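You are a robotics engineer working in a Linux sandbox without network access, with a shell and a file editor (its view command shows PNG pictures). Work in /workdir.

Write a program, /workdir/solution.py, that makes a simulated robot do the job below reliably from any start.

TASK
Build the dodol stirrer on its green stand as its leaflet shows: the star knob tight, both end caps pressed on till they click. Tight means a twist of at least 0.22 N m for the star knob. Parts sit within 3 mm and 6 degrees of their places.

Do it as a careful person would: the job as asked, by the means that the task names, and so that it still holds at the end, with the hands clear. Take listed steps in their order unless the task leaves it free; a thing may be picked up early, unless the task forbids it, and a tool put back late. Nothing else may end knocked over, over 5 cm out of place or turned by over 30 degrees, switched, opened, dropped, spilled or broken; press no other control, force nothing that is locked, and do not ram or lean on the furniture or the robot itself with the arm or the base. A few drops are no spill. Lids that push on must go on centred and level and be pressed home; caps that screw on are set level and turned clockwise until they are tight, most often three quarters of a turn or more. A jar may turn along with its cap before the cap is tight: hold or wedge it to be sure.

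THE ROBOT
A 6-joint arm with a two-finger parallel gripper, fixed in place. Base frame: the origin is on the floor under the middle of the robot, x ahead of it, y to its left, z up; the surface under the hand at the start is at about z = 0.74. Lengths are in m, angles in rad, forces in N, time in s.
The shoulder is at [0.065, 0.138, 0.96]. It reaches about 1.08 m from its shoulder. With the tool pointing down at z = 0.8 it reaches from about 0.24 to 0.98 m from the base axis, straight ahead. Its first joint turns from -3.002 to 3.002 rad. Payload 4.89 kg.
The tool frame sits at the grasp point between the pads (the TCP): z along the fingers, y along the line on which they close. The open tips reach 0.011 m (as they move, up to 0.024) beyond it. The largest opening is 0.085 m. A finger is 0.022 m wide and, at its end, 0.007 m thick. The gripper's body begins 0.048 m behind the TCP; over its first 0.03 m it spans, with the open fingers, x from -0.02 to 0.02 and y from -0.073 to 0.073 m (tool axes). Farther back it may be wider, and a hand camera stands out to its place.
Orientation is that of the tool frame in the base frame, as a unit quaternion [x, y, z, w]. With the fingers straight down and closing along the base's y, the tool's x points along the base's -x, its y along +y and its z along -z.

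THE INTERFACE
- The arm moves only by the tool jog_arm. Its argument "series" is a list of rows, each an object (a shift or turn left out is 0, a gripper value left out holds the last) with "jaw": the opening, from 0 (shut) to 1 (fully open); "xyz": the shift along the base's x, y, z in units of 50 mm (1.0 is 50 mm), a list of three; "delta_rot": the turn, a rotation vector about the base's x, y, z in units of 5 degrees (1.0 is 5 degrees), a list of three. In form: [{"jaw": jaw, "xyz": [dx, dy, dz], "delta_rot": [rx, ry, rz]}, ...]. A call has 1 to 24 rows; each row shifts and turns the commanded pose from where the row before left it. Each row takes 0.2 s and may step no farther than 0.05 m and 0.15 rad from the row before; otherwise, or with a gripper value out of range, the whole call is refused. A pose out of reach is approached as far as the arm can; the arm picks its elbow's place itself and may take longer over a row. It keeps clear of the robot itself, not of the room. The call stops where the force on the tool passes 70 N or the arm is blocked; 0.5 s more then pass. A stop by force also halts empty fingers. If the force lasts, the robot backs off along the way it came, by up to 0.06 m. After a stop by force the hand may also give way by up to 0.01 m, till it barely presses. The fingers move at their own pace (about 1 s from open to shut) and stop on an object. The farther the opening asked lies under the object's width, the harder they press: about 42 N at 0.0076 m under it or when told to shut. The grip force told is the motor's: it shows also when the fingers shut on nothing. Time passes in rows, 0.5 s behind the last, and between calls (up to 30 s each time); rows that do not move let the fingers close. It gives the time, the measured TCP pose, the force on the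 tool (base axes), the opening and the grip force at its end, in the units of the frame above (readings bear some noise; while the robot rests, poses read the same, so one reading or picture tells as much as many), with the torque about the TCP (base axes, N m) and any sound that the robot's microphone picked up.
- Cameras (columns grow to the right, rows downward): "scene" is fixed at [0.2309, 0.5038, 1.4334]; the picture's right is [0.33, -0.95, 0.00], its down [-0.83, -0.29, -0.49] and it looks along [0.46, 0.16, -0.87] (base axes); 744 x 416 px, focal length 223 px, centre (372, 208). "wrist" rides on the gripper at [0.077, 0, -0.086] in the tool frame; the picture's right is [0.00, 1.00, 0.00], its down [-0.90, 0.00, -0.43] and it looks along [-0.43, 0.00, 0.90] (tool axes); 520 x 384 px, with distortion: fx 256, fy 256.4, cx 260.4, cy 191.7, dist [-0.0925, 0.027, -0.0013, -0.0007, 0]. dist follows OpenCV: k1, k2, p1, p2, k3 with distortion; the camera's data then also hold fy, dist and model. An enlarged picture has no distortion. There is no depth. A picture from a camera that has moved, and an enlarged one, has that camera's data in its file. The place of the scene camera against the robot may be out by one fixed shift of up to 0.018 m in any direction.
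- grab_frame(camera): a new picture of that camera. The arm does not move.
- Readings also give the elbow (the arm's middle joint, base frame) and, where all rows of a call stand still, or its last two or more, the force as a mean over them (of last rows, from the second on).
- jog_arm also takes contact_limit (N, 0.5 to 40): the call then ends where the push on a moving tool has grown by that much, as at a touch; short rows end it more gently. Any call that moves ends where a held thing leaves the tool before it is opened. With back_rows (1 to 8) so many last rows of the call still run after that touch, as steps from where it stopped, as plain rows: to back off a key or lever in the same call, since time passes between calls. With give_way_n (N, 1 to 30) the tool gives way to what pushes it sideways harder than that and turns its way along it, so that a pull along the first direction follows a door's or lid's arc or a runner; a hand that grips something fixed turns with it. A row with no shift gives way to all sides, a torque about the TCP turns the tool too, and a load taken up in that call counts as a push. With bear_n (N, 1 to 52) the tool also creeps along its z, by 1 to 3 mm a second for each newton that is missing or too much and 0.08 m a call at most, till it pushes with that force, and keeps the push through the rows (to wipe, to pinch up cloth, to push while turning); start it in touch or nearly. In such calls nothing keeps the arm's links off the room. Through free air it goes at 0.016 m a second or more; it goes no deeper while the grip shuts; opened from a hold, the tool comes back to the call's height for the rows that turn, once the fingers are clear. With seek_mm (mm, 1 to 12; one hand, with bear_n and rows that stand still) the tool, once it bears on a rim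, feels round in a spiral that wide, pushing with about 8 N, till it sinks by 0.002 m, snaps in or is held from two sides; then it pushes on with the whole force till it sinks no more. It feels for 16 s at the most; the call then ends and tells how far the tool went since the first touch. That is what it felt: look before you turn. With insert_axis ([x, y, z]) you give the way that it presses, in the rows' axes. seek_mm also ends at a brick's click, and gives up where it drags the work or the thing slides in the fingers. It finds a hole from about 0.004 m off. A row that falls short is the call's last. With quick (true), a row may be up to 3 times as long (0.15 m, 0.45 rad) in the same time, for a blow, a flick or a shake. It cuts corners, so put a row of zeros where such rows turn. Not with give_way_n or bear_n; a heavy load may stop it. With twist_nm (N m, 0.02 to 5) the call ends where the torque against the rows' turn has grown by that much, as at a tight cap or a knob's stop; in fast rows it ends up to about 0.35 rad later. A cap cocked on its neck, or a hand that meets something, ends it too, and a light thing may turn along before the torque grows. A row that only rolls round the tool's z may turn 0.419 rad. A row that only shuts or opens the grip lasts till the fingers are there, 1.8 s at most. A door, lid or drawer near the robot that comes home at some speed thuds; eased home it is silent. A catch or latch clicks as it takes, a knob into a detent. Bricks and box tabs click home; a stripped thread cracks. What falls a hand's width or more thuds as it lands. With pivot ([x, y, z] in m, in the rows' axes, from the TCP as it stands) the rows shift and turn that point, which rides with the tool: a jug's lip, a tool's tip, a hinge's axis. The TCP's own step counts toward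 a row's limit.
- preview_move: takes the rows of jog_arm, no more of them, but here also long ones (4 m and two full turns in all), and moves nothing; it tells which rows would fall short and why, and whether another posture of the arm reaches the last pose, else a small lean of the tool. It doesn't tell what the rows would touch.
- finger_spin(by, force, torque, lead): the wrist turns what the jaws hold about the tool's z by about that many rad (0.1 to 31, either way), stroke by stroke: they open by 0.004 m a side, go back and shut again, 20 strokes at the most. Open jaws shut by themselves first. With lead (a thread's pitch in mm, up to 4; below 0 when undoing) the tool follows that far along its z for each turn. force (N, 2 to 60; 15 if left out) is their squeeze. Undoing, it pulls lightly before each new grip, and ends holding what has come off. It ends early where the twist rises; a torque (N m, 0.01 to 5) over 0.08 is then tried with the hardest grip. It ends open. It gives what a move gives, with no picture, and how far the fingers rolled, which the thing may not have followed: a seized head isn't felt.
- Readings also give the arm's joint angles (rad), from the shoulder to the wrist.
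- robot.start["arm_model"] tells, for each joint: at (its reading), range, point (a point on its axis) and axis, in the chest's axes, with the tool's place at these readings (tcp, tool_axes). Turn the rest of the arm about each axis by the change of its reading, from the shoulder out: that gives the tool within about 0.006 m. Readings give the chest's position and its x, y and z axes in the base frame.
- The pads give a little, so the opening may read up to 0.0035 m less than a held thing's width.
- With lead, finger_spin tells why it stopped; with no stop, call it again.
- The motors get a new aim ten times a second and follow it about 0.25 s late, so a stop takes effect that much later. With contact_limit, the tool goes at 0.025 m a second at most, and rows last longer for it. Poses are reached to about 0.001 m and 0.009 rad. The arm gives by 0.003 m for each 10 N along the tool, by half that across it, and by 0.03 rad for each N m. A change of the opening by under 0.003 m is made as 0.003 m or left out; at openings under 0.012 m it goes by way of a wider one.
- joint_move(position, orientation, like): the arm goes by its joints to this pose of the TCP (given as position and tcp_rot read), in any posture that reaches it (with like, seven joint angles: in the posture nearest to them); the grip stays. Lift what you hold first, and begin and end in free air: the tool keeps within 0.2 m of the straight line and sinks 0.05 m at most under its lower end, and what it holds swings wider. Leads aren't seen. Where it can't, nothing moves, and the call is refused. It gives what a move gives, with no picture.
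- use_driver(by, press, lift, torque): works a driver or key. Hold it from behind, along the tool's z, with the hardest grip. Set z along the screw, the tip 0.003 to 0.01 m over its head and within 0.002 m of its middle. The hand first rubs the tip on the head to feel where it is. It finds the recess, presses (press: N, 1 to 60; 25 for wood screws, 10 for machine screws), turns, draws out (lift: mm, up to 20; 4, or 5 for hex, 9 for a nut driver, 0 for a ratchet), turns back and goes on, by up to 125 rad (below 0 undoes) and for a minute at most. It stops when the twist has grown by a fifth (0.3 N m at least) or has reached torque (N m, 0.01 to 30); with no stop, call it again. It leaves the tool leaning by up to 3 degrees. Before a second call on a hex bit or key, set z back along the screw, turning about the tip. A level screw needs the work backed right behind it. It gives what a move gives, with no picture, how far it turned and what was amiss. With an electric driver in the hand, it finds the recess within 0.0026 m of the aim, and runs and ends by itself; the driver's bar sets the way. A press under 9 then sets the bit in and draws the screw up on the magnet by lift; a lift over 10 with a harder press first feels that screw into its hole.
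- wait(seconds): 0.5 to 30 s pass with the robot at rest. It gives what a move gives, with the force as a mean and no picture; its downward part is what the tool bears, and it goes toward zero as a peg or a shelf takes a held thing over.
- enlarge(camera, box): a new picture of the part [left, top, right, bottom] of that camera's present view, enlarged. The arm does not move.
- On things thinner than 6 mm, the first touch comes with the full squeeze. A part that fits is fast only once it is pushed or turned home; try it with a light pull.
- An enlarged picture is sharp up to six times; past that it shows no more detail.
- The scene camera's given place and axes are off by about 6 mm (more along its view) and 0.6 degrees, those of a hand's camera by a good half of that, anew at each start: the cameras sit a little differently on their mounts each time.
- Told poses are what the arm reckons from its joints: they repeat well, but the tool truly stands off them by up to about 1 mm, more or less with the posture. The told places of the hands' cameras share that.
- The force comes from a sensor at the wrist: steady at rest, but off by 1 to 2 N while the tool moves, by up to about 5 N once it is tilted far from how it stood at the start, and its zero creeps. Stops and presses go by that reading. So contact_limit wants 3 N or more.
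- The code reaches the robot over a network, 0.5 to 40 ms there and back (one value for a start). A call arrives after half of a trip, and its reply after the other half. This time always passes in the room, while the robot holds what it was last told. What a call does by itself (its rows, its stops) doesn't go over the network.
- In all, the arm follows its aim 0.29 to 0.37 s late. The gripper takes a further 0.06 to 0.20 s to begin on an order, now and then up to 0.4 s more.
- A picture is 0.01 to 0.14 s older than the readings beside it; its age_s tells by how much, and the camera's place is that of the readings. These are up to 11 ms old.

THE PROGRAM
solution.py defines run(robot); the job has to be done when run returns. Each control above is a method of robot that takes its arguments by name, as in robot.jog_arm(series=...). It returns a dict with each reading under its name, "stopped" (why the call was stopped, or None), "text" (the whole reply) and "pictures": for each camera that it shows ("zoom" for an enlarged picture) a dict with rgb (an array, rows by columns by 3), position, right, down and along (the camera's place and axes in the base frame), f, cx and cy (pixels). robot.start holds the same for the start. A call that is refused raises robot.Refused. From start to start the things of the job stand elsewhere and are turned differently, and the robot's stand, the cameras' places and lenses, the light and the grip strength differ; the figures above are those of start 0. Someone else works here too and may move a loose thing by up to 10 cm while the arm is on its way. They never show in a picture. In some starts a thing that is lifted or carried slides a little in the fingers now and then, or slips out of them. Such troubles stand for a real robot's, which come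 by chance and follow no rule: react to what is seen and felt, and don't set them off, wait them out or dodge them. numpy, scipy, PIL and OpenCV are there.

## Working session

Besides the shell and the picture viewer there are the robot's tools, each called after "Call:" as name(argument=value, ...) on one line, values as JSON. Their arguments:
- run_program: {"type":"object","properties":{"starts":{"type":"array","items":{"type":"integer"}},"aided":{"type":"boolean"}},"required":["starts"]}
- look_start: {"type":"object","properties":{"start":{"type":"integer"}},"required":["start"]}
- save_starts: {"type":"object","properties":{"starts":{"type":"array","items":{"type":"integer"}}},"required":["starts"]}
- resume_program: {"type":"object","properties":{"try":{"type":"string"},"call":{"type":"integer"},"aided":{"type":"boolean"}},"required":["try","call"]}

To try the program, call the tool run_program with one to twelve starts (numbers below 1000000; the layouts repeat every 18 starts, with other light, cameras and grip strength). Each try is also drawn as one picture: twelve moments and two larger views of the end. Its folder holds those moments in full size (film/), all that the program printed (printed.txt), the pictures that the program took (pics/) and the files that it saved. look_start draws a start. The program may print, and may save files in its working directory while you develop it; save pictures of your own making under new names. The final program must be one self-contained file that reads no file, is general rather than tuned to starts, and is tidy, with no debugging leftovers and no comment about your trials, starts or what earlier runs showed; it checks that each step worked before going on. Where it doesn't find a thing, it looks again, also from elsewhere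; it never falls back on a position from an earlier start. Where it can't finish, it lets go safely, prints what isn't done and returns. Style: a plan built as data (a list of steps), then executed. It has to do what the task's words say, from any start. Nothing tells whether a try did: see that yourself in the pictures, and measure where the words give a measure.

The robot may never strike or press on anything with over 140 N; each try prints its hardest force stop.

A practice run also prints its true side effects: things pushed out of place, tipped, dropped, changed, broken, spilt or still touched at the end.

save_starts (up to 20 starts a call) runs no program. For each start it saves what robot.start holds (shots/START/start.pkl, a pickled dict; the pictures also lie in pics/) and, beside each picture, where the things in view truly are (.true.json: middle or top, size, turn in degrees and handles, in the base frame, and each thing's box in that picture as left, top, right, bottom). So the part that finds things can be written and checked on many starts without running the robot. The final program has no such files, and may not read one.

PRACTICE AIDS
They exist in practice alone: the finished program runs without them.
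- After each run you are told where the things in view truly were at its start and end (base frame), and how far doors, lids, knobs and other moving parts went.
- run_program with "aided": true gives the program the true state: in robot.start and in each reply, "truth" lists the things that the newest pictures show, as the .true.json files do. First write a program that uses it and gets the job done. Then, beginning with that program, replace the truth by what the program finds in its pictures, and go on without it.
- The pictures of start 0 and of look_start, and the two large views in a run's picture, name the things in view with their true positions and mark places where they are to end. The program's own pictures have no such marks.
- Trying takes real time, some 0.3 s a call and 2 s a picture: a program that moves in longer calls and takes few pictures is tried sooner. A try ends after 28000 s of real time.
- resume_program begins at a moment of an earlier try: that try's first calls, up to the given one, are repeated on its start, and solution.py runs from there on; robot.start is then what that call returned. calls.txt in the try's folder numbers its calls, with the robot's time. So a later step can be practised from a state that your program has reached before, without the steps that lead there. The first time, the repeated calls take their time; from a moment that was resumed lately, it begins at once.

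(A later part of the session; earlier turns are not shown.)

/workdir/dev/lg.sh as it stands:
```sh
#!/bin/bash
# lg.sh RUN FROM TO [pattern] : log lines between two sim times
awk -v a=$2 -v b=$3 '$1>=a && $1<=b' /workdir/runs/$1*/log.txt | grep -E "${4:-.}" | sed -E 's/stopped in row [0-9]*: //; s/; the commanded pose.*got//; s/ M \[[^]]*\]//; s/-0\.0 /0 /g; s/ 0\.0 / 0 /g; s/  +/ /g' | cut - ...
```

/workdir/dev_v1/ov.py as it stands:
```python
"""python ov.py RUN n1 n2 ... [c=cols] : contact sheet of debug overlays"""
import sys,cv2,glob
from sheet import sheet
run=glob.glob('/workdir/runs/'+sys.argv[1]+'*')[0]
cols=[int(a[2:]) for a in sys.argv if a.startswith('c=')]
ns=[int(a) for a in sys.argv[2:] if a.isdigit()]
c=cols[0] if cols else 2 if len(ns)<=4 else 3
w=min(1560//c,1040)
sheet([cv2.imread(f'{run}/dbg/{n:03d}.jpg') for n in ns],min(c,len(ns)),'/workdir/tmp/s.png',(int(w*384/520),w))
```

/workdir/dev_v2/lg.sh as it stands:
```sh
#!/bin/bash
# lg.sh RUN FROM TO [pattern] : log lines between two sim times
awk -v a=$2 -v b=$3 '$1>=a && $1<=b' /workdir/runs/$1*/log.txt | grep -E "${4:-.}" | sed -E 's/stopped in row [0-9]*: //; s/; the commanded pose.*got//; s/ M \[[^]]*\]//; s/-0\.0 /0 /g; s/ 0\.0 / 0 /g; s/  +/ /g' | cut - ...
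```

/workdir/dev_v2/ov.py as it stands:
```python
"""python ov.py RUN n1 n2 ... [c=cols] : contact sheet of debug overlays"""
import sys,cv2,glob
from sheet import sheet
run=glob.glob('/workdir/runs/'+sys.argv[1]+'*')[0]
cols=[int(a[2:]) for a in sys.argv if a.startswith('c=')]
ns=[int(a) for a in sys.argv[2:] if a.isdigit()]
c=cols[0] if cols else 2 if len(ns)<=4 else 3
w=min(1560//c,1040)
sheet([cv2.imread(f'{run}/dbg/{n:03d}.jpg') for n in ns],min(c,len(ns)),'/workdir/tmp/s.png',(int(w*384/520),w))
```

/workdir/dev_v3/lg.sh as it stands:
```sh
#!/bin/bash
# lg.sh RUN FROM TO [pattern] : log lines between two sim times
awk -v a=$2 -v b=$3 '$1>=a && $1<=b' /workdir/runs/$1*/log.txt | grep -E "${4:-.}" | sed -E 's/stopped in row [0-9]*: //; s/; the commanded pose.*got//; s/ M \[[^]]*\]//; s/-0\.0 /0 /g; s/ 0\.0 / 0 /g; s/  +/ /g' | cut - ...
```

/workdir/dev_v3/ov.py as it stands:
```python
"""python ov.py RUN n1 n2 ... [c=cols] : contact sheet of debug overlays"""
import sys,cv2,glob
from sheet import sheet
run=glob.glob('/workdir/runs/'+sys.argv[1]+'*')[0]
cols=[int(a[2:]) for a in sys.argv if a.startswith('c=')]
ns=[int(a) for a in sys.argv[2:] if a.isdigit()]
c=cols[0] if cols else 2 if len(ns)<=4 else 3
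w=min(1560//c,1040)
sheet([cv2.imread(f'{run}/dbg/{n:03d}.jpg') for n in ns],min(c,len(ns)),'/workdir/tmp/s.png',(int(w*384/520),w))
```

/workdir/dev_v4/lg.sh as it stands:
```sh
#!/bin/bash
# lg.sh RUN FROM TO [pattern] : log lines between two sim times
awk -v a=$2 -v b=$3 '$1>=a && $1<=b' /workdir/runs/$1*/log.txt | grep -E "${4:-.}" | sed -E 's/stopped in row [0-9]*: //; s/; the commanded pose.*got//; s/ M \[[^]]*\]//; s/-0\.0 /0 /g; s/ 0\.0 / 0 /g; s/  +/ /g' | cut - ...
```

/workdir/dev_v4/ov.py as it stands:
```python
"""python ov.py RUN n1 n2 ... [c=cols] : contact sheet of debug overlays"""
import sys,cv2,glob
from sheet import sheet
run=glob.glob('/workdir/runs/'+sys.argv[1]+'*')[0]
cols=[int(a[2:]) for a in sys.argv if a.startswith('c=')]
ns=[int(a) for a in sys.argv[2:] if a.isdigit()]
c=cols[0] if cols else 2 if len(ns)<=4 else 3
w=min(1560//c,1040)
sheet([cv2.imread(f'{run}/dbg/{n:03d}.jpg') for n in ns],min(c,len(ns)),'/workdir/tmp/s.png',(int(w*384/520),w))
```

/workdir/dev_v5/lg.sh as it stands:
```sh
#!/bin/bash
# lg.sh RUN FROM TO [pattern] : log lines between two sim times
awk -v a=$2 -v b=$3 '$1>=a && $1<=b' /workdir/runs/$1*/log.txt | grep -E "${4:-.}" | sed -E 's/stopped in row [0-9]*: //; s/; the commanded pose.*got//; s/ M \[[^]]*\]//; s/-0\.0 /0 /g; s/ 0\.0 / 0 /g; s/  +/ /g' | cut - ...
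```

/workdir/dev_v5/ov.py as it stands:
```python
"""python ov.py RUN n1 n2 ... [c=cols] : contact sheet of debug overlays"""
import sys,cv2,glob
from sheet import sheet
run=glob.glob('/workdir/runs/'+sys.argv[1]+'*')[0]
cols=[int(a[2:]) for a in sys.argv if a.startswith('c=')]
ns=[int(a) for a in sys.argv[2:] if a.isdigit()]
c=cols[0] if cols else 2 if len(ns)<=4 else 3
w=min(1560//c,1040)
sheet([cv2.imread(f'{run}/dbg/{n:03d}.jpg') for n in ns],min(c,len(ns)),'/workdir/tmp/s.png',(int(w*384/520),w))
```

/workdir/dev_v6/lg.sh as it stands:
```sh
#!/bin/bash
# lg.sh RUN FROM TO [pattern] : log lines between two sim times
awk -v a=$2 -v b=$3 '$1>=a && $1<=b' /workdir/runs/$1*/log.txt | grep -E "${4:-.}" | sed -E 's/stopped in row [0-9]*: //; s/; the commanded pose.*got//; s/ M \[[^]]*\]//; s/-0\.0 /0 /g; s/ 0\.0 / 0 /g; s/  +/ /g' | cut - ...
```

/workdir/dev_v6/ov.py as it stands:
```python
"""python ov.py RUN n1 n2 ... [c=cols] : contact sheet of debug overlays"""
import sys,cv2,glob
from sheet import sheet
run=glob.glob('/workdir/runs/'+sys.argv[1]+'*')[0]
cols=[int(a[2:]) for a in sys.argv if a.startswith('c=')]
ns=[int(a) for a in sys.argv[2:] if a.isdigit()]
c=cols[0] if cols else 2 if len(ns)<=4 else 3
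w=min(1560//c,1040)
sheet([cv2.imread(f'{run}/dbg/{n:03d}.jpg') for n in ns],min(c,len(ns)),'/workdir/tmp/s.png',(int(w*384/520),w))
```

Call:
run_program(starts=[141,127,125,159,111,116])

```text
start 141: the program ran to its end; ended at 1109 s after 613 calls; force stops 0; side effects: none; picture: runs/018_start141/film.png
truly, at the start (base frame, m): stirrer pan middle [0.18, 0.755, 0.776], turned -93.0 degrees; paddle shaft middle [0.91, 0.441, 0.821], turned -106.0 degrees; stirrer paddle middle [0.505, 0.304, 0.746], turned 164.0 degrees; stirrer paddle middle [0.533, 0.631, 0.756], turned -147.0 degrees; stirrer paddle middle [0.922, 0.595, 0.754], turned -14.0 degrees; gear arm middle [0.3, 0.467, 0.786], turned 110.0 degrees; brass bush middle [0.713, 0.268, 0.751], turned -130.0 degrees; large gear middle [0.647, 0.187, 0.751], turned -164.0 degrees; small gear middle [0.501, 0.424, 0.769], turned -99.0 degrees; crank middle [0.703, 0.416, 0.772], turned -66.0 degrees; star knob middle [0.584, 0.395, 0.753], turned 101.0 degrees; yellow end cap middle [0.707, 0.642, 0.748], turned 114.0 degrees; blue end cap middle [0.448, 0.53, 0.748], turned -84.0 degrees
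truly, at the end (base frame, m): stirrer pan middle [0.527, 0.646, 0.786], turned -44.0 degrees; paddle shaft middle [0.538, 0.636, 0.828], turned -45.0 degrees; stirrer paddle middle [0.561, 0.613, 0.789], turned -45.0 degrees; stirrer paddle middle [0.539, 0.693, 0.789], turned -105.0 degrees; stirrer paddle middle [0.481, 0.633, 0.789], turned -165.0 degrees; gear arm middle [0.583, 0.591, 0.891], turned -45.0 degrees; large gear middle [0.527, 0.646, 0.881], turned -134.0 degrees; small gear middle [0.57, 0.603, 0.899], turned 150.0 degrees; crank middle [0.556, 0.581, 0.938], turned -120.0 degrees; star knob middle [0.627, 0.547, 0.872], turned 95.0 degrees; yellow end cap middle [0.527, 0.647, 0.9], turned 127.0 degrees; blue end cap middle [0.57, 0.603, 0.936], turned -88.0 degrees; stirrer leaflet middle [0.681, 0.823, 0.873], turned -45.0 degrees
The stirrer is built.
sim 1109 s, real 1508 s, cpu 184 s, 389 MB, troubles 1

start 127: the program ran to its end; ended at 917 s after 579 calls; force stops 0; side effects: none; picture: runs/018_start127/film.png
truly, at the start (base frame, m): stirrer pan middle [0.01, 0.856, 0.776], turned -121.0 degrees; paddle shaft middle [0.711, 0.447, 0.821], turned -137.0 degrees; stirrer paddle middle [0.573, 0.459, 0.754], turned 36.0 degrees; stirrer paddle middle [0.326, 0.538, 0.753], turned 78.0 degrees; stirrer paddle middle [0.668, 0.605, 0.752], turned 41.0 degrees; gear arm middle [0.165, 0.489, 0.786], turned 139.0 degrees; brass bush middle [0.535, 0.398, 0.759], turned 80.0 degrees; large gear middle [0.315, 0.327, 0.751], turned 64.0 degrees; small gear middle [0.456, 0.319, 0.777], turned -28.0 degrees; crank middle [0.475, 0.519, 0.764], turned -138.0 degrees; star knob middle [0.444, 0.198, 0.753],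 turned -8.0 degrees; yellow end cap middle [0.567, 0.188, 0.748], turned -145.0 degrees; blue end cap middle [0.673, 0.279, 0.748], turned -9.0 degrees; stirrer parts board middle [0.58, 0.424, 0.769], turned -45.0 degrees
truly, at the end (base frame, m): stirrer pan middle [0.351, 0.682, 0.786], turned 138.0 degrees; paddle shaft middle [0.361, 0.672, 0.828], turned -45.0 degrees; stirrer paddle middle [0.384, 0.649, 0.789], turned -45.0 degrees; stirrer paddle middle [0.363, 0.729, 0.789], turned -105.0 degrees; stirrer paddle middle [0.304, 0.669, 0.789], turned -165.0 degrees; gear arm middle [0.406, 0.627, 0.891], turned -45.0 degrees; large gear middle [0.351, 0.682, 0.881], turned 135.0 degrees; small gear middle [0.393, 0.64, 0.899], turned -30.0 degrees; crank middle [0.38, 0.617, 0.938], turned -120.0 degrees; star knob middle [0.45, 0.582, 0.872], turned -19.0 degrees; yellow end cap middle [0.351, 0.682, 0.9], turned -67.0 degrees; blue end cap middle [0.393, 0.64, 0.936], turned 94.0 degrees; stirrer leaflet middle [0.436, 0.928, 0.873], turned -46.0 degrees
The stirrer is built.
sim 916 s, real 1268 s, cpu 75 s, 424 MB, troubles 2

start 125: the program ran to its end; ended at 965 s after 609 calls; force stops 0; side effects: none; picture: runs/018_start125/film.png
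truly, at the start (base frame, m): stirrer pan middle [0.164, 0.736, 0.776], turned 164.0 degrees; paddle shaft middle [0.926, 0.485, 0.813], turned -85.0 degrees; stirrer paddle middle [0.612, 0.36, 0.754], turned 33.0 degrees; stirrer paddle middle [0.785, 0.294, 0.752], turned 103.0 degrees; stirrer paddle middle [0.615, 0.514, 0.755], turned 129.0 degrees; gear arm middle [0.335, 0.464, 0.786], turned -133.0 degrees; brass bush middle [0.678, 0.435, 0.759], turned -140.0 degrees; large gear middle [0.476, 0.221, 0.751], turned -38.0 degrees; small gear middle [0.523, 0.704, 0.779], turned -108.0 degrees; crank middle [0.397, 0.427, 0.764], turned 41.0 degrees; yellow end cap middle [0.47, 0.472, 0.748], turned 108.0 degrees; blue end cap middle [0.538, 0.339, 0.749], turned -47.0 degrees
truly, at the end (base frame, m): stirrer pan middle [0.492, 0.682, 0.786], turned 135.0 degrees; paddle shaft middle [0.503, 0.671, 0.828], turned -46.0 degrees; stirrer paddle middle [0.446, 0.671, 0.789], turned -165.0 degrees; stirrer paddle middle [0.506, 0.728, 0.789], turned -106.0 degrees; gear arm middle [0.547, 0.626, 0.891], turned -45.0 degrees; large gear middle [0.492, 0.682, 0.881], turned 44.0 degrees; small gear middle [0.534, 0.639, 0.899], turned -120.0 degrees; crank middle [0.521, 0.616, 0.938], turned -120.0 degrees; star knob middle [0.592, 0.582, 0.872], turned 30.0 degrees; yellow end cap middle [0.492, 0.682, 0.9], turned 135.0 degrees; blue end cap middle [0.534, 0.639, 0.936], turned 105.0 degrees; stirrer leaflet middle [0.629, 0.857, 0.873], turned -45.0 degrees
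The stirrer is built.
sim 965 s, real 1416 s, cpu 81 s, 409 MB, troubles 1

start 159: the program ran to its end; ended at 1645 s after 796 calls; force stops 0; side effects: none; picture: runs/018_start159/film.png
truly, at the start (base frame, m): stirrer pan middle [0.18, 0.755, 0.776], turned -93.0 degrees; paddle shaft middle [0.91, 0.441, 0.821], turned -106.0 degrees; stirrer paddle middle [0.505, 0.304, 0.746], turned 164.0 degrees; stirrer paddle middle [0.533, 0.631, 0.756], turned -147.0 degrees; stirrer paddle middle [0.922, 0.595, 0.754], turned -14.0 degrees; gear arm middle [0.3, 0.467, 0.786], turned 110.0 degrees; brass bush middle [0.713, 0.268, 0.751], turned -130.0 degrees; large gear middle [0.647, 0.187, 0.751], turned -164.0 degrees; small gear middle [0.501, 0.424, 0.769], turned -99.0 degrees; crank middle [0.703, 0.416, 0.772], turned -66.0 degrees; star knob middle [0.584, 0.395, 0.753], turned 101.0 degrees; yellow end cap middle [0.707, 0.642, 0.748], turned 114.0 degrees; blue end cap middle [0.448, 0.53, 0.748], turned -84.0 degrees
truly, at the end (base frame, m): stirrer pan middle [0.527, 0.648, 0.786], turned -47.0 degrees; paddle shaft middle [0.538, 0.637, 0.828], turned -45.0 degrees; stirrer paddle middle [0.562, 0.614, 0.789], turned -45.0 degrees; stirrer paddle middle [0.54, 0.694, 0.789], turned -106.0 degrees; stirrer paddle middle [0.922, 0.594, 0.754], turned -14.0 degrees; gear arm middle [0.3, 0.467, 0.786], turned 110.0 degrees; brass bush middle [0.713, 0.268, 0.751], turned -130.0 degrees; large gear middle [0.647, 0.187, 0.751], turned -164.0 degrees; small gear middle [0.501, 0.424, 0.769], turned -99.0 degrees; crank middle [0.703, 0.416, 0.772], turned -66.0 degrees; star knob middle [0.584, 0.395, 0.753], turned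 101.0 degrees; yellow end cap middle [0.707, 0.642, 0.748], turned 114.0 degrees; blue end cap middle [0.412, 0.468, 0.748], turned -102.0 degrees; stirrer parts board middle [0.842, 0.463, 0.769], turned -43.0 degrees; stirrer leaflet middle [0.681, 0.823, 0.873], turned -45.0 degrees
Stopped: the paddle has not come along.
Not done: paddle, gear arm, star knob, brass bush, large gear, small gear, crank, yellow end cap, blue end cap
sim 1645 s, real 2797 s, cpu 929 s, 406 MB, troubles 8

start 111: the program ran to its end; ended at 953 s after 608 calls; force stops 0; side effects: none; picture: runs/018_start111/film.png
truly, at the start (base frame, m): stirrer pan middle [0.17, 0.585, 0.776], turned -150.0 degrees; paddle shaft middle [0.846, 0.352, 0.821], turned -33.0 degrees; stirrer paddle middle [0.526, 0.562, 0.782], turned -104.0 degrees; stirrer paddle middle [0.714, 0.369, 0.754], turned 28.0 degrees; stirrer paddle middle [0.636, 0.498, 0.757], turned -83.0 degrees; gear arm middle [0.334, 0.305, 0.786], turned -114.0 degrees; brass bush middle [0.506, 0.364, 0.753], turned -135.0 degrees; large gear middle [0.505, 0.218, 0.757], turned 176.0 degrees; small gear middle [0.715, 0.102, 0.769], turned 21.0 degrees; crank middle [0.612, 0.316, 0.772], turned 28.0 degrees; star knob middle [0.435, 0.557, 0.763], turned 141.0 degrees; yellow end cap middle [0.413, 0.481, 0.758], turned -98.0 degrees; blue end cap middle [0.74, 0.156, 0.748], turned -37.0 degrees
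truly, at the end (base frame, m): stirrer pan middle [0.456, 0.577, 0.786], turned 136.0 degrees; paddle shaft middle [0.467, 0.566, 0.828], turned -45.0 degrees; stirrer paddle middle [0.469, 0.623, 0.789], turned -105.0 degrees; stirrer paddle middle [0.41, 0.564, 0.789], turned 15.0 degrees; gear arm middle [0.511, 0.52, 0.891], turned -45.0 degrees; large gear middle [0.457, 0.577, 0.881], turned 135.0 degrees; small gear middle [0.498, 0.533, 0.899], turned 60.0 degrees; crank middle [0.486, 0.51, 0.938], turned -120.0 degrees; star knob middle [0.556, 0.476, 0.872], turned 93.0 degrees; yellow end cap middle [0.456, 0.577, 0.9], turned -119.0 degrees; blue end cap middle [0.498, 0.533, 0.936], turned 45.0 degrees; stirrer leaflet middle [0.576, 0.771, 0.873], turned -47.0 degrees
The stirrer is built.
sim 953 s, real 1412 s, cpu 77 s, 406 MB, troubles 2

start 116: the program ran to its end; ended at 1020 s after 701 calls; force stops 0; side effects: none; picture: runs/018_start116/film.png
truly, at the start (base frame, m): stirrer pan middle [0.643, 0.539, 0.776], turned -92.0 degrees; paddle shaft middle [0.89, -0.231, 0.821], turned 0.0 degrees; stirrer paddle middle [0.68, 0.0, 0.746], turned -76.0 degrees; stirrer paddle middle [0.731, -0.321, 0.746], turned 74.0 degrees; stirrer paddle middle [0.888, 0.047, 0.756], turned 152.0 degrees; gear arm middle [0.606, 0.251, 0.786], turned -122.0 degrees; brass bush middle [0.627, -0.007, 0.751], turned -49.0 degrees; large gear middle [0.519, -0.201, 0.751], turned 77.0 degrees; small gear middle [0.666, -0.138, 0.777], turned 159.0 degrees; crank middle [0.777, 0.034, 0.774], turned -119.0 degrees; star knob middle [0.742, -0.218, 0.761], turned -178.0 degrees; yellow end cap middle [0.541, 0.061, 0.748], turned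 125.0 degrees; blue end cap middle [0.945, 0.126, 0.749], turned 87.0 degrees
truly, at the end (base frame, m): stirrer pan middle [0.83, 0.185, 0.786], turned -91.0 degrees; paddle shaft middle [0.831, 0.17, 0.828], turned -90.0 degrees; stirrer paddle middle [0.789, 0.209, 0.789], turned 150.0 degrees; stirrer paddle middle [0.872, 0.209, 0.789], turned -150.0 degrees; stirrer paddle middle [0.831, 0.138, 0.789], turned 89.0 degrees; gear arm middle [0.831, 0.106, 0.891], turned -91.0 degrees; large gear middle [0.831, 0.186, 0.881], turned -180.0 degrees; small gear middle [0.831, 0.124, 0.899], turned -166.0 degrees; crank middle [0.806, 0.118, 0.938], turned -166.0 degrees; star knob middle [0.83, 0.043, 0.872], turned 175.0 degrees; yellow end cap middle [0.831, 0.185, 0.901], turned 119.0 degrees; blue end cap middle [0.831, 0.124, 0.936], turned 92.0 degrees; stirrer leaflet middle [1.054, 0.214, 0.873], turned -90.0 degrees
The stirrer is built.
sim 1019 s, real 1506 s, cpu 88 s, 393 MB, troubles 4
```

```bash
cd /workdir/dev; grep -E "TROUBLE|drag|touch| forth| pull" ../runs/018_start*/log.txt | sed 's/..\/runs\/018_start//; s/\/log.txt//' | cut -c1-200; grep -c "leant" ../runs/018_start*/replies.txt
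```

```text
111: 470 forth 7.0 None 2.8 F [-1.2 -0.4 7.2] M [-0.16 0.06 0.03] w 38.9
111: 474 pull 7.9 7.1
111: 741 TROUBLE small gear Trouble('a part slipped in the fingers') 
111: 808 TROUBLE crank Trouble('a part slipped in the fingers') 
116: 200 TROUBLE paddle shaft Trouble('the paddle shaft does not sit right in the fingers') 
116: 331 TROUBLE paddle Trouble('a part slipped in the fingers') 
116: 546 forth 7.4 None 2.8 F [-3.4 -6.6 4.2] M [-0.02 0.3 0.04] w 38.8
116: 552 pull 4.9 7.4
116: 806 TROUBLE small gear Trouble('the small gear is not where it was seen') 
116: 841 TROUBLE small gear Trouble('a part slipped in the fingers') 
125: 490 forth 7.6 None 2.8 F [-3.0 -3.3 6.1] M [0.0 0.09 0.04] w 38.9
125: 496 pull 8.9 7.7
125: 854 TROUBLE blue end cap Trouble('a part slipped in the fingers') 
127: 453 forth 7.3 None 2.8 F [2.1 0.8 4.5] M [0.01 -0.06 0.05] w 38.9
127: 458 pull 8.1 7.3
127: 710 TROUBLE small gear Trouble('the small gear is not where it was seen') 
127: 775 TROUBLE crank Trouble('a part slipped in the fingers') 
141: 379 drag paddle <323.3 228.2 46.4 h-165.1 t140.0> [-0.0 -20.0 0.0]
141: 427 drag paddle <323.2 228.2 46.0 h-165.1 t140.0> [-0.0 -20.0 0.0]
141: 474 drag paddle <323.0 228.6 45.9 h-165.1 t140.0> [-0.0 -20.0 0.0]
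141: 513 touch [-0.36 -0.1 -1.9] F [1.7 1.0 0.4] M [-0.07 0.14 0.09] w 0.0
141: 515 dragged [-0.26 -18.3 -2.3] None F [0.9 4.8 6.7] M [-0.15 0.15 0.08] w 0.0
141: 528 TROUBLE paddle Trouble('the paddle has not come along') 
141: 708 forth 7.3 None 2.8 F [0.4 1.9 4.9] M [0.15 -0.06 0.04] w 38.8
141: 714 pull 6.8 7.3
159: 357 drag paddle <323.1 228.7 46.2 h-165.0 t140.0> [-0.0 -20.0 0.0]
159: 405 drag paddle <323.1 228.2 47.0 h-165.0 t140.0> [-0.0 -20.0 0.0]
159: 452 drag paddle <322.9 229.0 45.8 h-165.0 t140.0> [-0.0 -20.0 0.0]
159: 498 TROUBLE paddle Trouble('the paddle has not come along') 
159: 521 drag paddle <323.0 228.4 46.9 h-165.0 t140.0> [-0.0 -20.0 0.0]
159: 569 drag paddle <322.7 228.7 46.3 h-165.0 t140.0> [-0.0 -20.0 0.0]
159: 615 drag paddle <322.9 228.9 46.2 h-165.0 t140.0> [-0.0 -20.0 0.0]
159: 662 TROUBLE paddle Trouble('the paddle has not come along') 
159: 685 drag paddle <323.0 228.6 46.3 h-165.0 t140.0> [-0.0 -20.0 0.0]
159: 732 drag paddle <323.0 228.6 46.2 h-165.0 t140.0> [-0.0 -20.0 0.0]
159: 778 drag paddle <323.0 228.1 47.0 h-165.0 t140.0> [-0.0 -20.0 0.0]
159: 825 TROUBLE paddle Trouble('the paddle has not come along') 
159: 848 drag paddle <322.9 228.5 46.7 h-165.0 t140.0> [-0.0 -20.0 0.0]
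159: 896 drag paddle <322.8 228.3 46.5 h-165.0 t140.0> [-0.0 -20.0 0.0]
159: 942 drag paddle <322.9 228.3 47.0 h-165.0 t140.0> [-0.0 -20.0 0.0]
159: 989 TROUBLE paddle Trouble('the paddle has not come along') 
159:1014 drag paddle <323.1 228.9 45.8 h-165.0 t140.0> [-0.0 -20.0 0.0]
159:1061 drag paddle <323.0 228.1 47.0 h-165.0 t140.0> [-0.0 -20.0 0.0]
159:1108 drag paddle <323.0 228.7 46.2 h-165.0 t140.0> [-0.0 -20.0 0.0]
159:1155 TROUBLE paddle Trouble('the paddle has not come along') 
159:1177 drag paddle <323.1 228.4 46.6 h-165.0 t140.0> [-0.0 -20.0 0.0]
159:1224 drag paddle <323.0 228.0 47.0 h-165.0 t140.0> [-0.0 -20.0 0.0]
159:1271 drag paddle <323.0 228.0 46.4 h-165.0 t140.0> [-0.0 -20.0 0.0]
159:1317 TROUBLE paddle Trouble('the paddle has not come along') 
159:1339 drag paddle <323.2 228.4 46.5 h-165.0 t140.0> [-0.0 -20.0 0.0]
159:1387 drag paddle <323.1 228.5 46.4 h-165.0 t140.0> [-0.0 -20.0 0.0]
159:1434 drag paddle <323.0 228.4 46.5 h-165.0 t140.0> [-0.0 -20.0 0.0]
159:1481 TROUBLE paddle Trouble('the paddle has not come along') 
159:1503 drag paddle <323.2 228.3 46.4 h-165.0 t140.0> [-0.0 -20.0 0.0]
159:1550 drag paddle <323.2 228.0 46.4 h-165.0 t140.0> [-0.0 -20.0 0.0]
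159:1595 drag paddle <323.1 228.5 46.3 h-165.0 t140.0> [-0.0 -20.0 0.0]
159:1642 TROUBLE paddle Trouble('the paddle has not come along') 
../runs/018_start111/replies.txt:0
../runs/018_start116/replies.txt:0
../runs/018_start125/replies.txt:0
../runs/018_start127/replies.txt:0
../runs/018_start141/replies.txt:0
../runs/018_start159/replies.txt:0
```

```bash
cd /workdir/dev; ./lg.sh 018_start141 375 560; echo; ./lg.sh 018_start159 355 410; awk '/time_s: 3[5-6][0-9]/{print prev; print} {prev=$0}' ../runs/018_start159/replies.txt | sed -E 's/ \| joint angles.*chest axes[^|]*//' | cut -c1-330 | tail -22
```

```text
 379 verify paddle 0.68 (0.0 0 0.4 | -0.1 0 1.3) #80
 379 parent paddle shaft 0.75 (-0.1 -0.1 0 | 0 0 0.1) #81
 379 drag paddle <323.3 228.2 46.4 h-165.1 t140.0> [0 -20.0 0.0]
 427 confirm paddle 0.73 0.38 #82
 427 now <300.6 269.6 10.0 h-148.5 t84.3> 
 427 drag paddle <323.2 228.2 46.0 h-165.1 t140.0> [0 -20.0 0.0]
 472 confirm paddle 0.72 0.24 #83
 474 confirm paddle 0.75 0.75 #84
 474 now <300.3 269.9 9.9 h-148.6 t84.3> 
 474 drag paddle <323.0 228.6 45.9 h-165.1 t140.0> [0 -20.0 0.0]
 513 touch [-0.36 -0.1 -1.9] F [1.7 1.0 0.4] w 0.0
 515 dragged [-0.26 -18.3 -2.3] None F [0.9 4.8 6.7] w 0.0
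 526 confirm paddle 0.76 0.76 #85
 528 confirm paddle 0.78 0.78 #86
 528 now <312.6 256.4 10.4 h-149.1 t83.6> level 
 528 TROUBLE paddle Trouble('the paddle has not come along') 
 546 confirm paddle 0.76 0.76 #87
 548 confirm paddle 0.78 0.78 #88
 548 now <312.9 256.4 10.4 h-149.0 t83.6> level 
 548 found paddle 0.78 <312.9 256.4 10.4 h-149.0 t83.6> level
 551 confirm paddle 0.76 0.76 #89
 551 now <312.9 256.4 10.4 h-149.1 t83.6> level 
 551 stock 90 missing [] mount [-0.2 -0.11 -0.39] [0.46 0.22 1.4] walls 574.5 347.5
 551 pick paddle 17.2 w 50.0 slant 45.0 to <-286.5 -228.5 2.4 h-135.1 t83.6> False
 555 observe paddle 0.78 0.78 0.95 #91
 555 now <312.9 256.5 10.4 h-149.1 t83.6> level 
 557 observe paddle 0.79 0.78 0.81 #92
 557 now <312.8 256.6 10.4 h-149.1 t83.6> level 
 560 down False [-0.14 0.51 -0.63]

 357 verify paddle 0.71 (0 0 -0.5 | 0 0 0.0) #76
 357 parent paddle shaft 0.72 (0.3 -0.2 0 | 0 0 0.3) #77
 357 drag paddle <323.1 228.7 46.2 h-165.0 t140.0> [0 -20.0 0.0]
 404 confirm paddle 0.68 0.33 #78
 405 confirm paddle 0.72 0.72 #79
 405 now <300.4 269.5 10.4 h-149.0 t83.6> level 
 405 drag paddle <323.1 228.2 47.0 h-165.0 t140.0> [0 -20.0 0.0]
jog_arm {'series': 4}
   time_s: 350.3 | position: [0.5388, 0.6888, 0.8341] | tcp_rot: [-0.597, 0.791, 0.086, 0.102] | wrist_force: [-1.3, 0.8, 4.0] | mean force: [-1.31, 0.92, 4.23] | torque: [-0.19, -0.13, -0.06] | grip_width: 0.016 | grip_force: 33.8
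jog_arm {'series': 4}
   time_s: 351.8 | position: [0.5388, 0.6888, 0.8341] | tcp_rot: [-0.597, 0.791, 0.086, 0.102] | wrist_force: [-1.2, 1.0, 4.0] | mean force: [-1.28, 0.87, 4.11] | torque: [-0.23, -0.13, -0.06] | grip_width: 0.016 | grip_force: 33.6
jog_arm {'series': 4}
   time_s: 353.3 | position: [0.5387, 0.6885, 0.8342] | tcp_rot: [-0.597, 0.791, 0.085, 0.103] | wrist_force: [-1.2, 1.0, 1.7] | mean force: [-1.18, 0.73, 2.04] | torque: [-0.18, -0.17, -0.05] | grip_width: 0.016 | grip_force: 33.6
jog_arm {'series': 1}
   time_s: 355.1 | position: [0.5387, 0.6885, 0.8342] | tcp_rot: [-0.597, 0.791, 0.085, 0.103] | wrist_force: [-1.3, 0.7, 1.5] | mean force: [-1.27, 0.78, 1.56] | torque: [-0.15, -0.18, -0.06] | grip_width: 0.024 | grip_force: 0.0
jog_arm {'series': 6}
   time_s: 357.0 | position: [0.5388, 0.6879, 0.8943] | tcp_rot: [-0.597, 0.791, 0.085, 0.103] | wrist_force: [-1.4, 0.8, 0.8] | torque: [-0.14, -0.19, -0.06] | grip_width: 0.024 | grip_force: 0.2
```

```bash
cd /workdir/dev; awk '/time_s: (3[89][0-9]|40[0-3]|44[0-9])/{print prev; print} {prev=$0}' ../runs/018_start159/replies.txt | sed -E 's/ \| joint angles.*chest axes[^|]*//; s/ \| torque[^|]*//' | cut -c1-330 | head -34; echo;  awk '/time_s: (50[0-9]|51[0-9])/{print prev; print} {prev=$0}' ../runs/018_start141/replies.txt | sed -E 's/ \| joint angles.*chest axes[^|]*//; s/ \| torque[^|]*//' | cut -c1-330 | head -24; python ov.py 018_start141 82 84 85 86
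```

```text
jog_arm {'series': 20}
   time_s: 391.8 | position: [0.9157, 0.5805, 0.8465] | tcp_rot: [0.245, 0.907, 0.33, 0.089] | wrist_force: [-3.6, 0.5, 0.5]| grip_width: 0.0 | grip_force: 26.8
jog_arm {'series': 4, 'contact_limit': 8}
   time_s: 394.6 | position: [0.917, 0.5819, 0.7941] | tcp_rot: [0.241, 0.908, 0.331, 0.088] | wrist_force: [-3.6, 0.9, 1.4]| grip_width: 0.0 | grip_force: 27.6
jog_arm {'series': 4}
   time_s: 396.1 | position: [0.917, 0.5819, 0.7936] | tcp_rot: [0.241, 0.908, 0.331, 0.088] | wrist_force: [-3.3, 1.2, 1.4] | mean force: [-3.42, 1.03, 1.33]| grip_width: 0.0 | grip_force: 27.1
jog_arm {'series': 5, 'contact_limit': 4}
   time_s: 397.8 | position: [0.9171, 0.5809, 0.7831] | tcp_rot: [0.244, 0.907, 0.332, 0.09] | wrist_force: [-3.1, 1.3, 4.1]| grip_width: 0.0 | grip_force: 27.7
jog_arm {'series': 3}
   time_s: 399.1 | position: [0.9169, 0.5806, 0.8017] | tcp_rot: [0.245, 0.907, 0.331, 0.089] | wrist_force: [-3.6, 1.1, -0.1]| grip_width: 0.0 | grip_force: 27.3
jog_arm {'series': 6}
   time_s: 401.0 | position: [0.9097, 0.5697, 0.8613] | tcp_rot: [0.245, 0.907, 0.331, 0.089] | wrist_force: [-3.6, 1.2, 0.3]| grip_width: 0.0 | grip_force: 28.1
jog_arm {'series': 4, 'contact_limit': 8}
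   time_s: 441.2 | position: [0.9162, 0.5812, 0.7948] | tcp_rot: [0.241, 0.908, 0.331, 0.087] | wrist_force: [-3.2, 1.4, 1.2]| grip_width: 0.0 | grip_force: 27.5
jog_arm {'series': 4}
   time_s: 442.7 | position: [0.9162, 0.5812, 0.7947] | tcp_rot: [0.241, 0.909, 0.33, 0.087] | wrist_force: [-3.2, 1.3, 1.0] | mean force: [-3.14, 1.24, 1.0]| grip_width: 0.0 | grip_force: 27.2
jog_arm {'series': 5, 'contact_limit': 4}
   time_s: 444.4 | position: [0.9161, 0.5814, 0.7831] | tcp_rot: [0.245, 0.907, 0.33, 0.089] | wrist_force: [-3.5, 1.7, 2.5]| grip_width: 0.0 | grip_force: 27.4
jog_arm {'series': 3}
   time_s: 445.7 | position: [0.9161, 0.5813, 0.802] | tcp_rot: [0.245, 0.907, 0.33, 0.088] | wrist_force: [-3.3, 0.6, 0.1]| grip_width: 0.0 | grip_force: 27.2
jog_arm {'series': 6}
   time_s: 447.6 | position: [0.9095, 0.5697, 0.8623] | tcp_rot: [0.245, 0.907, 0.33, 0.088] | wrist_force: [-3.3, 1.5, -0.3]| grip_width: 0.0 | grip_force: 27.4

jog_arm {'series': 10}
   time_s: 506.8 | position: [0.9175, 0.5795, 0.8457] | tcp_rot: [0.243, 0.909, 0.328, 0.09] | wrist_force: [1.5, 1.2, 0.4]| grip_width: 0.0 | grip_force: 20.9
jog_arm {'series': 4, 'contact_limit': 8}
   time_s: 509.6 | position: [0.9164, 0.5803, 0.7942] | tcp_rot: [0.244, 0.908, 0.33, 0.085] | wrist_force: [1.8, 1.0, 0.1]| grip_width: 0.0 | grip_force: 20.4
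jog_arm {'series': 4}
   time_s: 511.1 | position: [0.9165, 0.5801, 0.7939] | tcp_rot: [0.244, 0.908, 0.33, 0.085] | wrist_force: [1.7, 1.2, 0.0] | mean force: [1.71, 0.97, 0.13]| grip_width: 0.0 | grip_force: 20.7
jog_arm {'series': 5, 'contact_limit': 4}
   time_s: 513.0 | position: [0.9163, 0.5799, 0.784] | tcp_rot: [0.242, 0.908, 0.331, 0.089] | wrist_force: [1.7, 1.0, 0.4]| grip_width: 0.0 | grip_force: 20.5| stopped in row 5: the force on the tool changed by as much as was asked; the commanded pose now lies on the row's line, as far along as the tool got
jog_arm {'series': 10, 'bear_n': 7, 'insert_axis': [0, 0, -1]}
   time_s: 515.7 | position: [0.9164, 0.5617, 0.7836] | tcp_rot: [0.241, 0.907, 0.334, 0.091] | wrist_force: [0.9, 4.8, 6.7]| grip_width: 0.0 | grip_force: 20.7
jog_arm {'series': 4}
   time_s: 517.2 | position: [0.9164, 0.5614, 0.7836] | tcp_rot: [0.239, 0.908, 0.331, 0.091] | wrist_force: [1.4, 3.4, 5.5] | mean force: [1.32, 3.44, 5.1]| grip_width: 0.0 | grip_force: 20.3
jog_arm {'series': 4}
   time_s: 518.8 | position: [0.9162, 0.5612, 0.7834] | tcp_rot: [0.239, 0.908, 0.331, 0.091] | wrist_force: [2.5, 2.4, 3.6] | mean force: [2.72, 2.54, 3.71]| grip_width: 0.0 | grip_force: 19.9
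```

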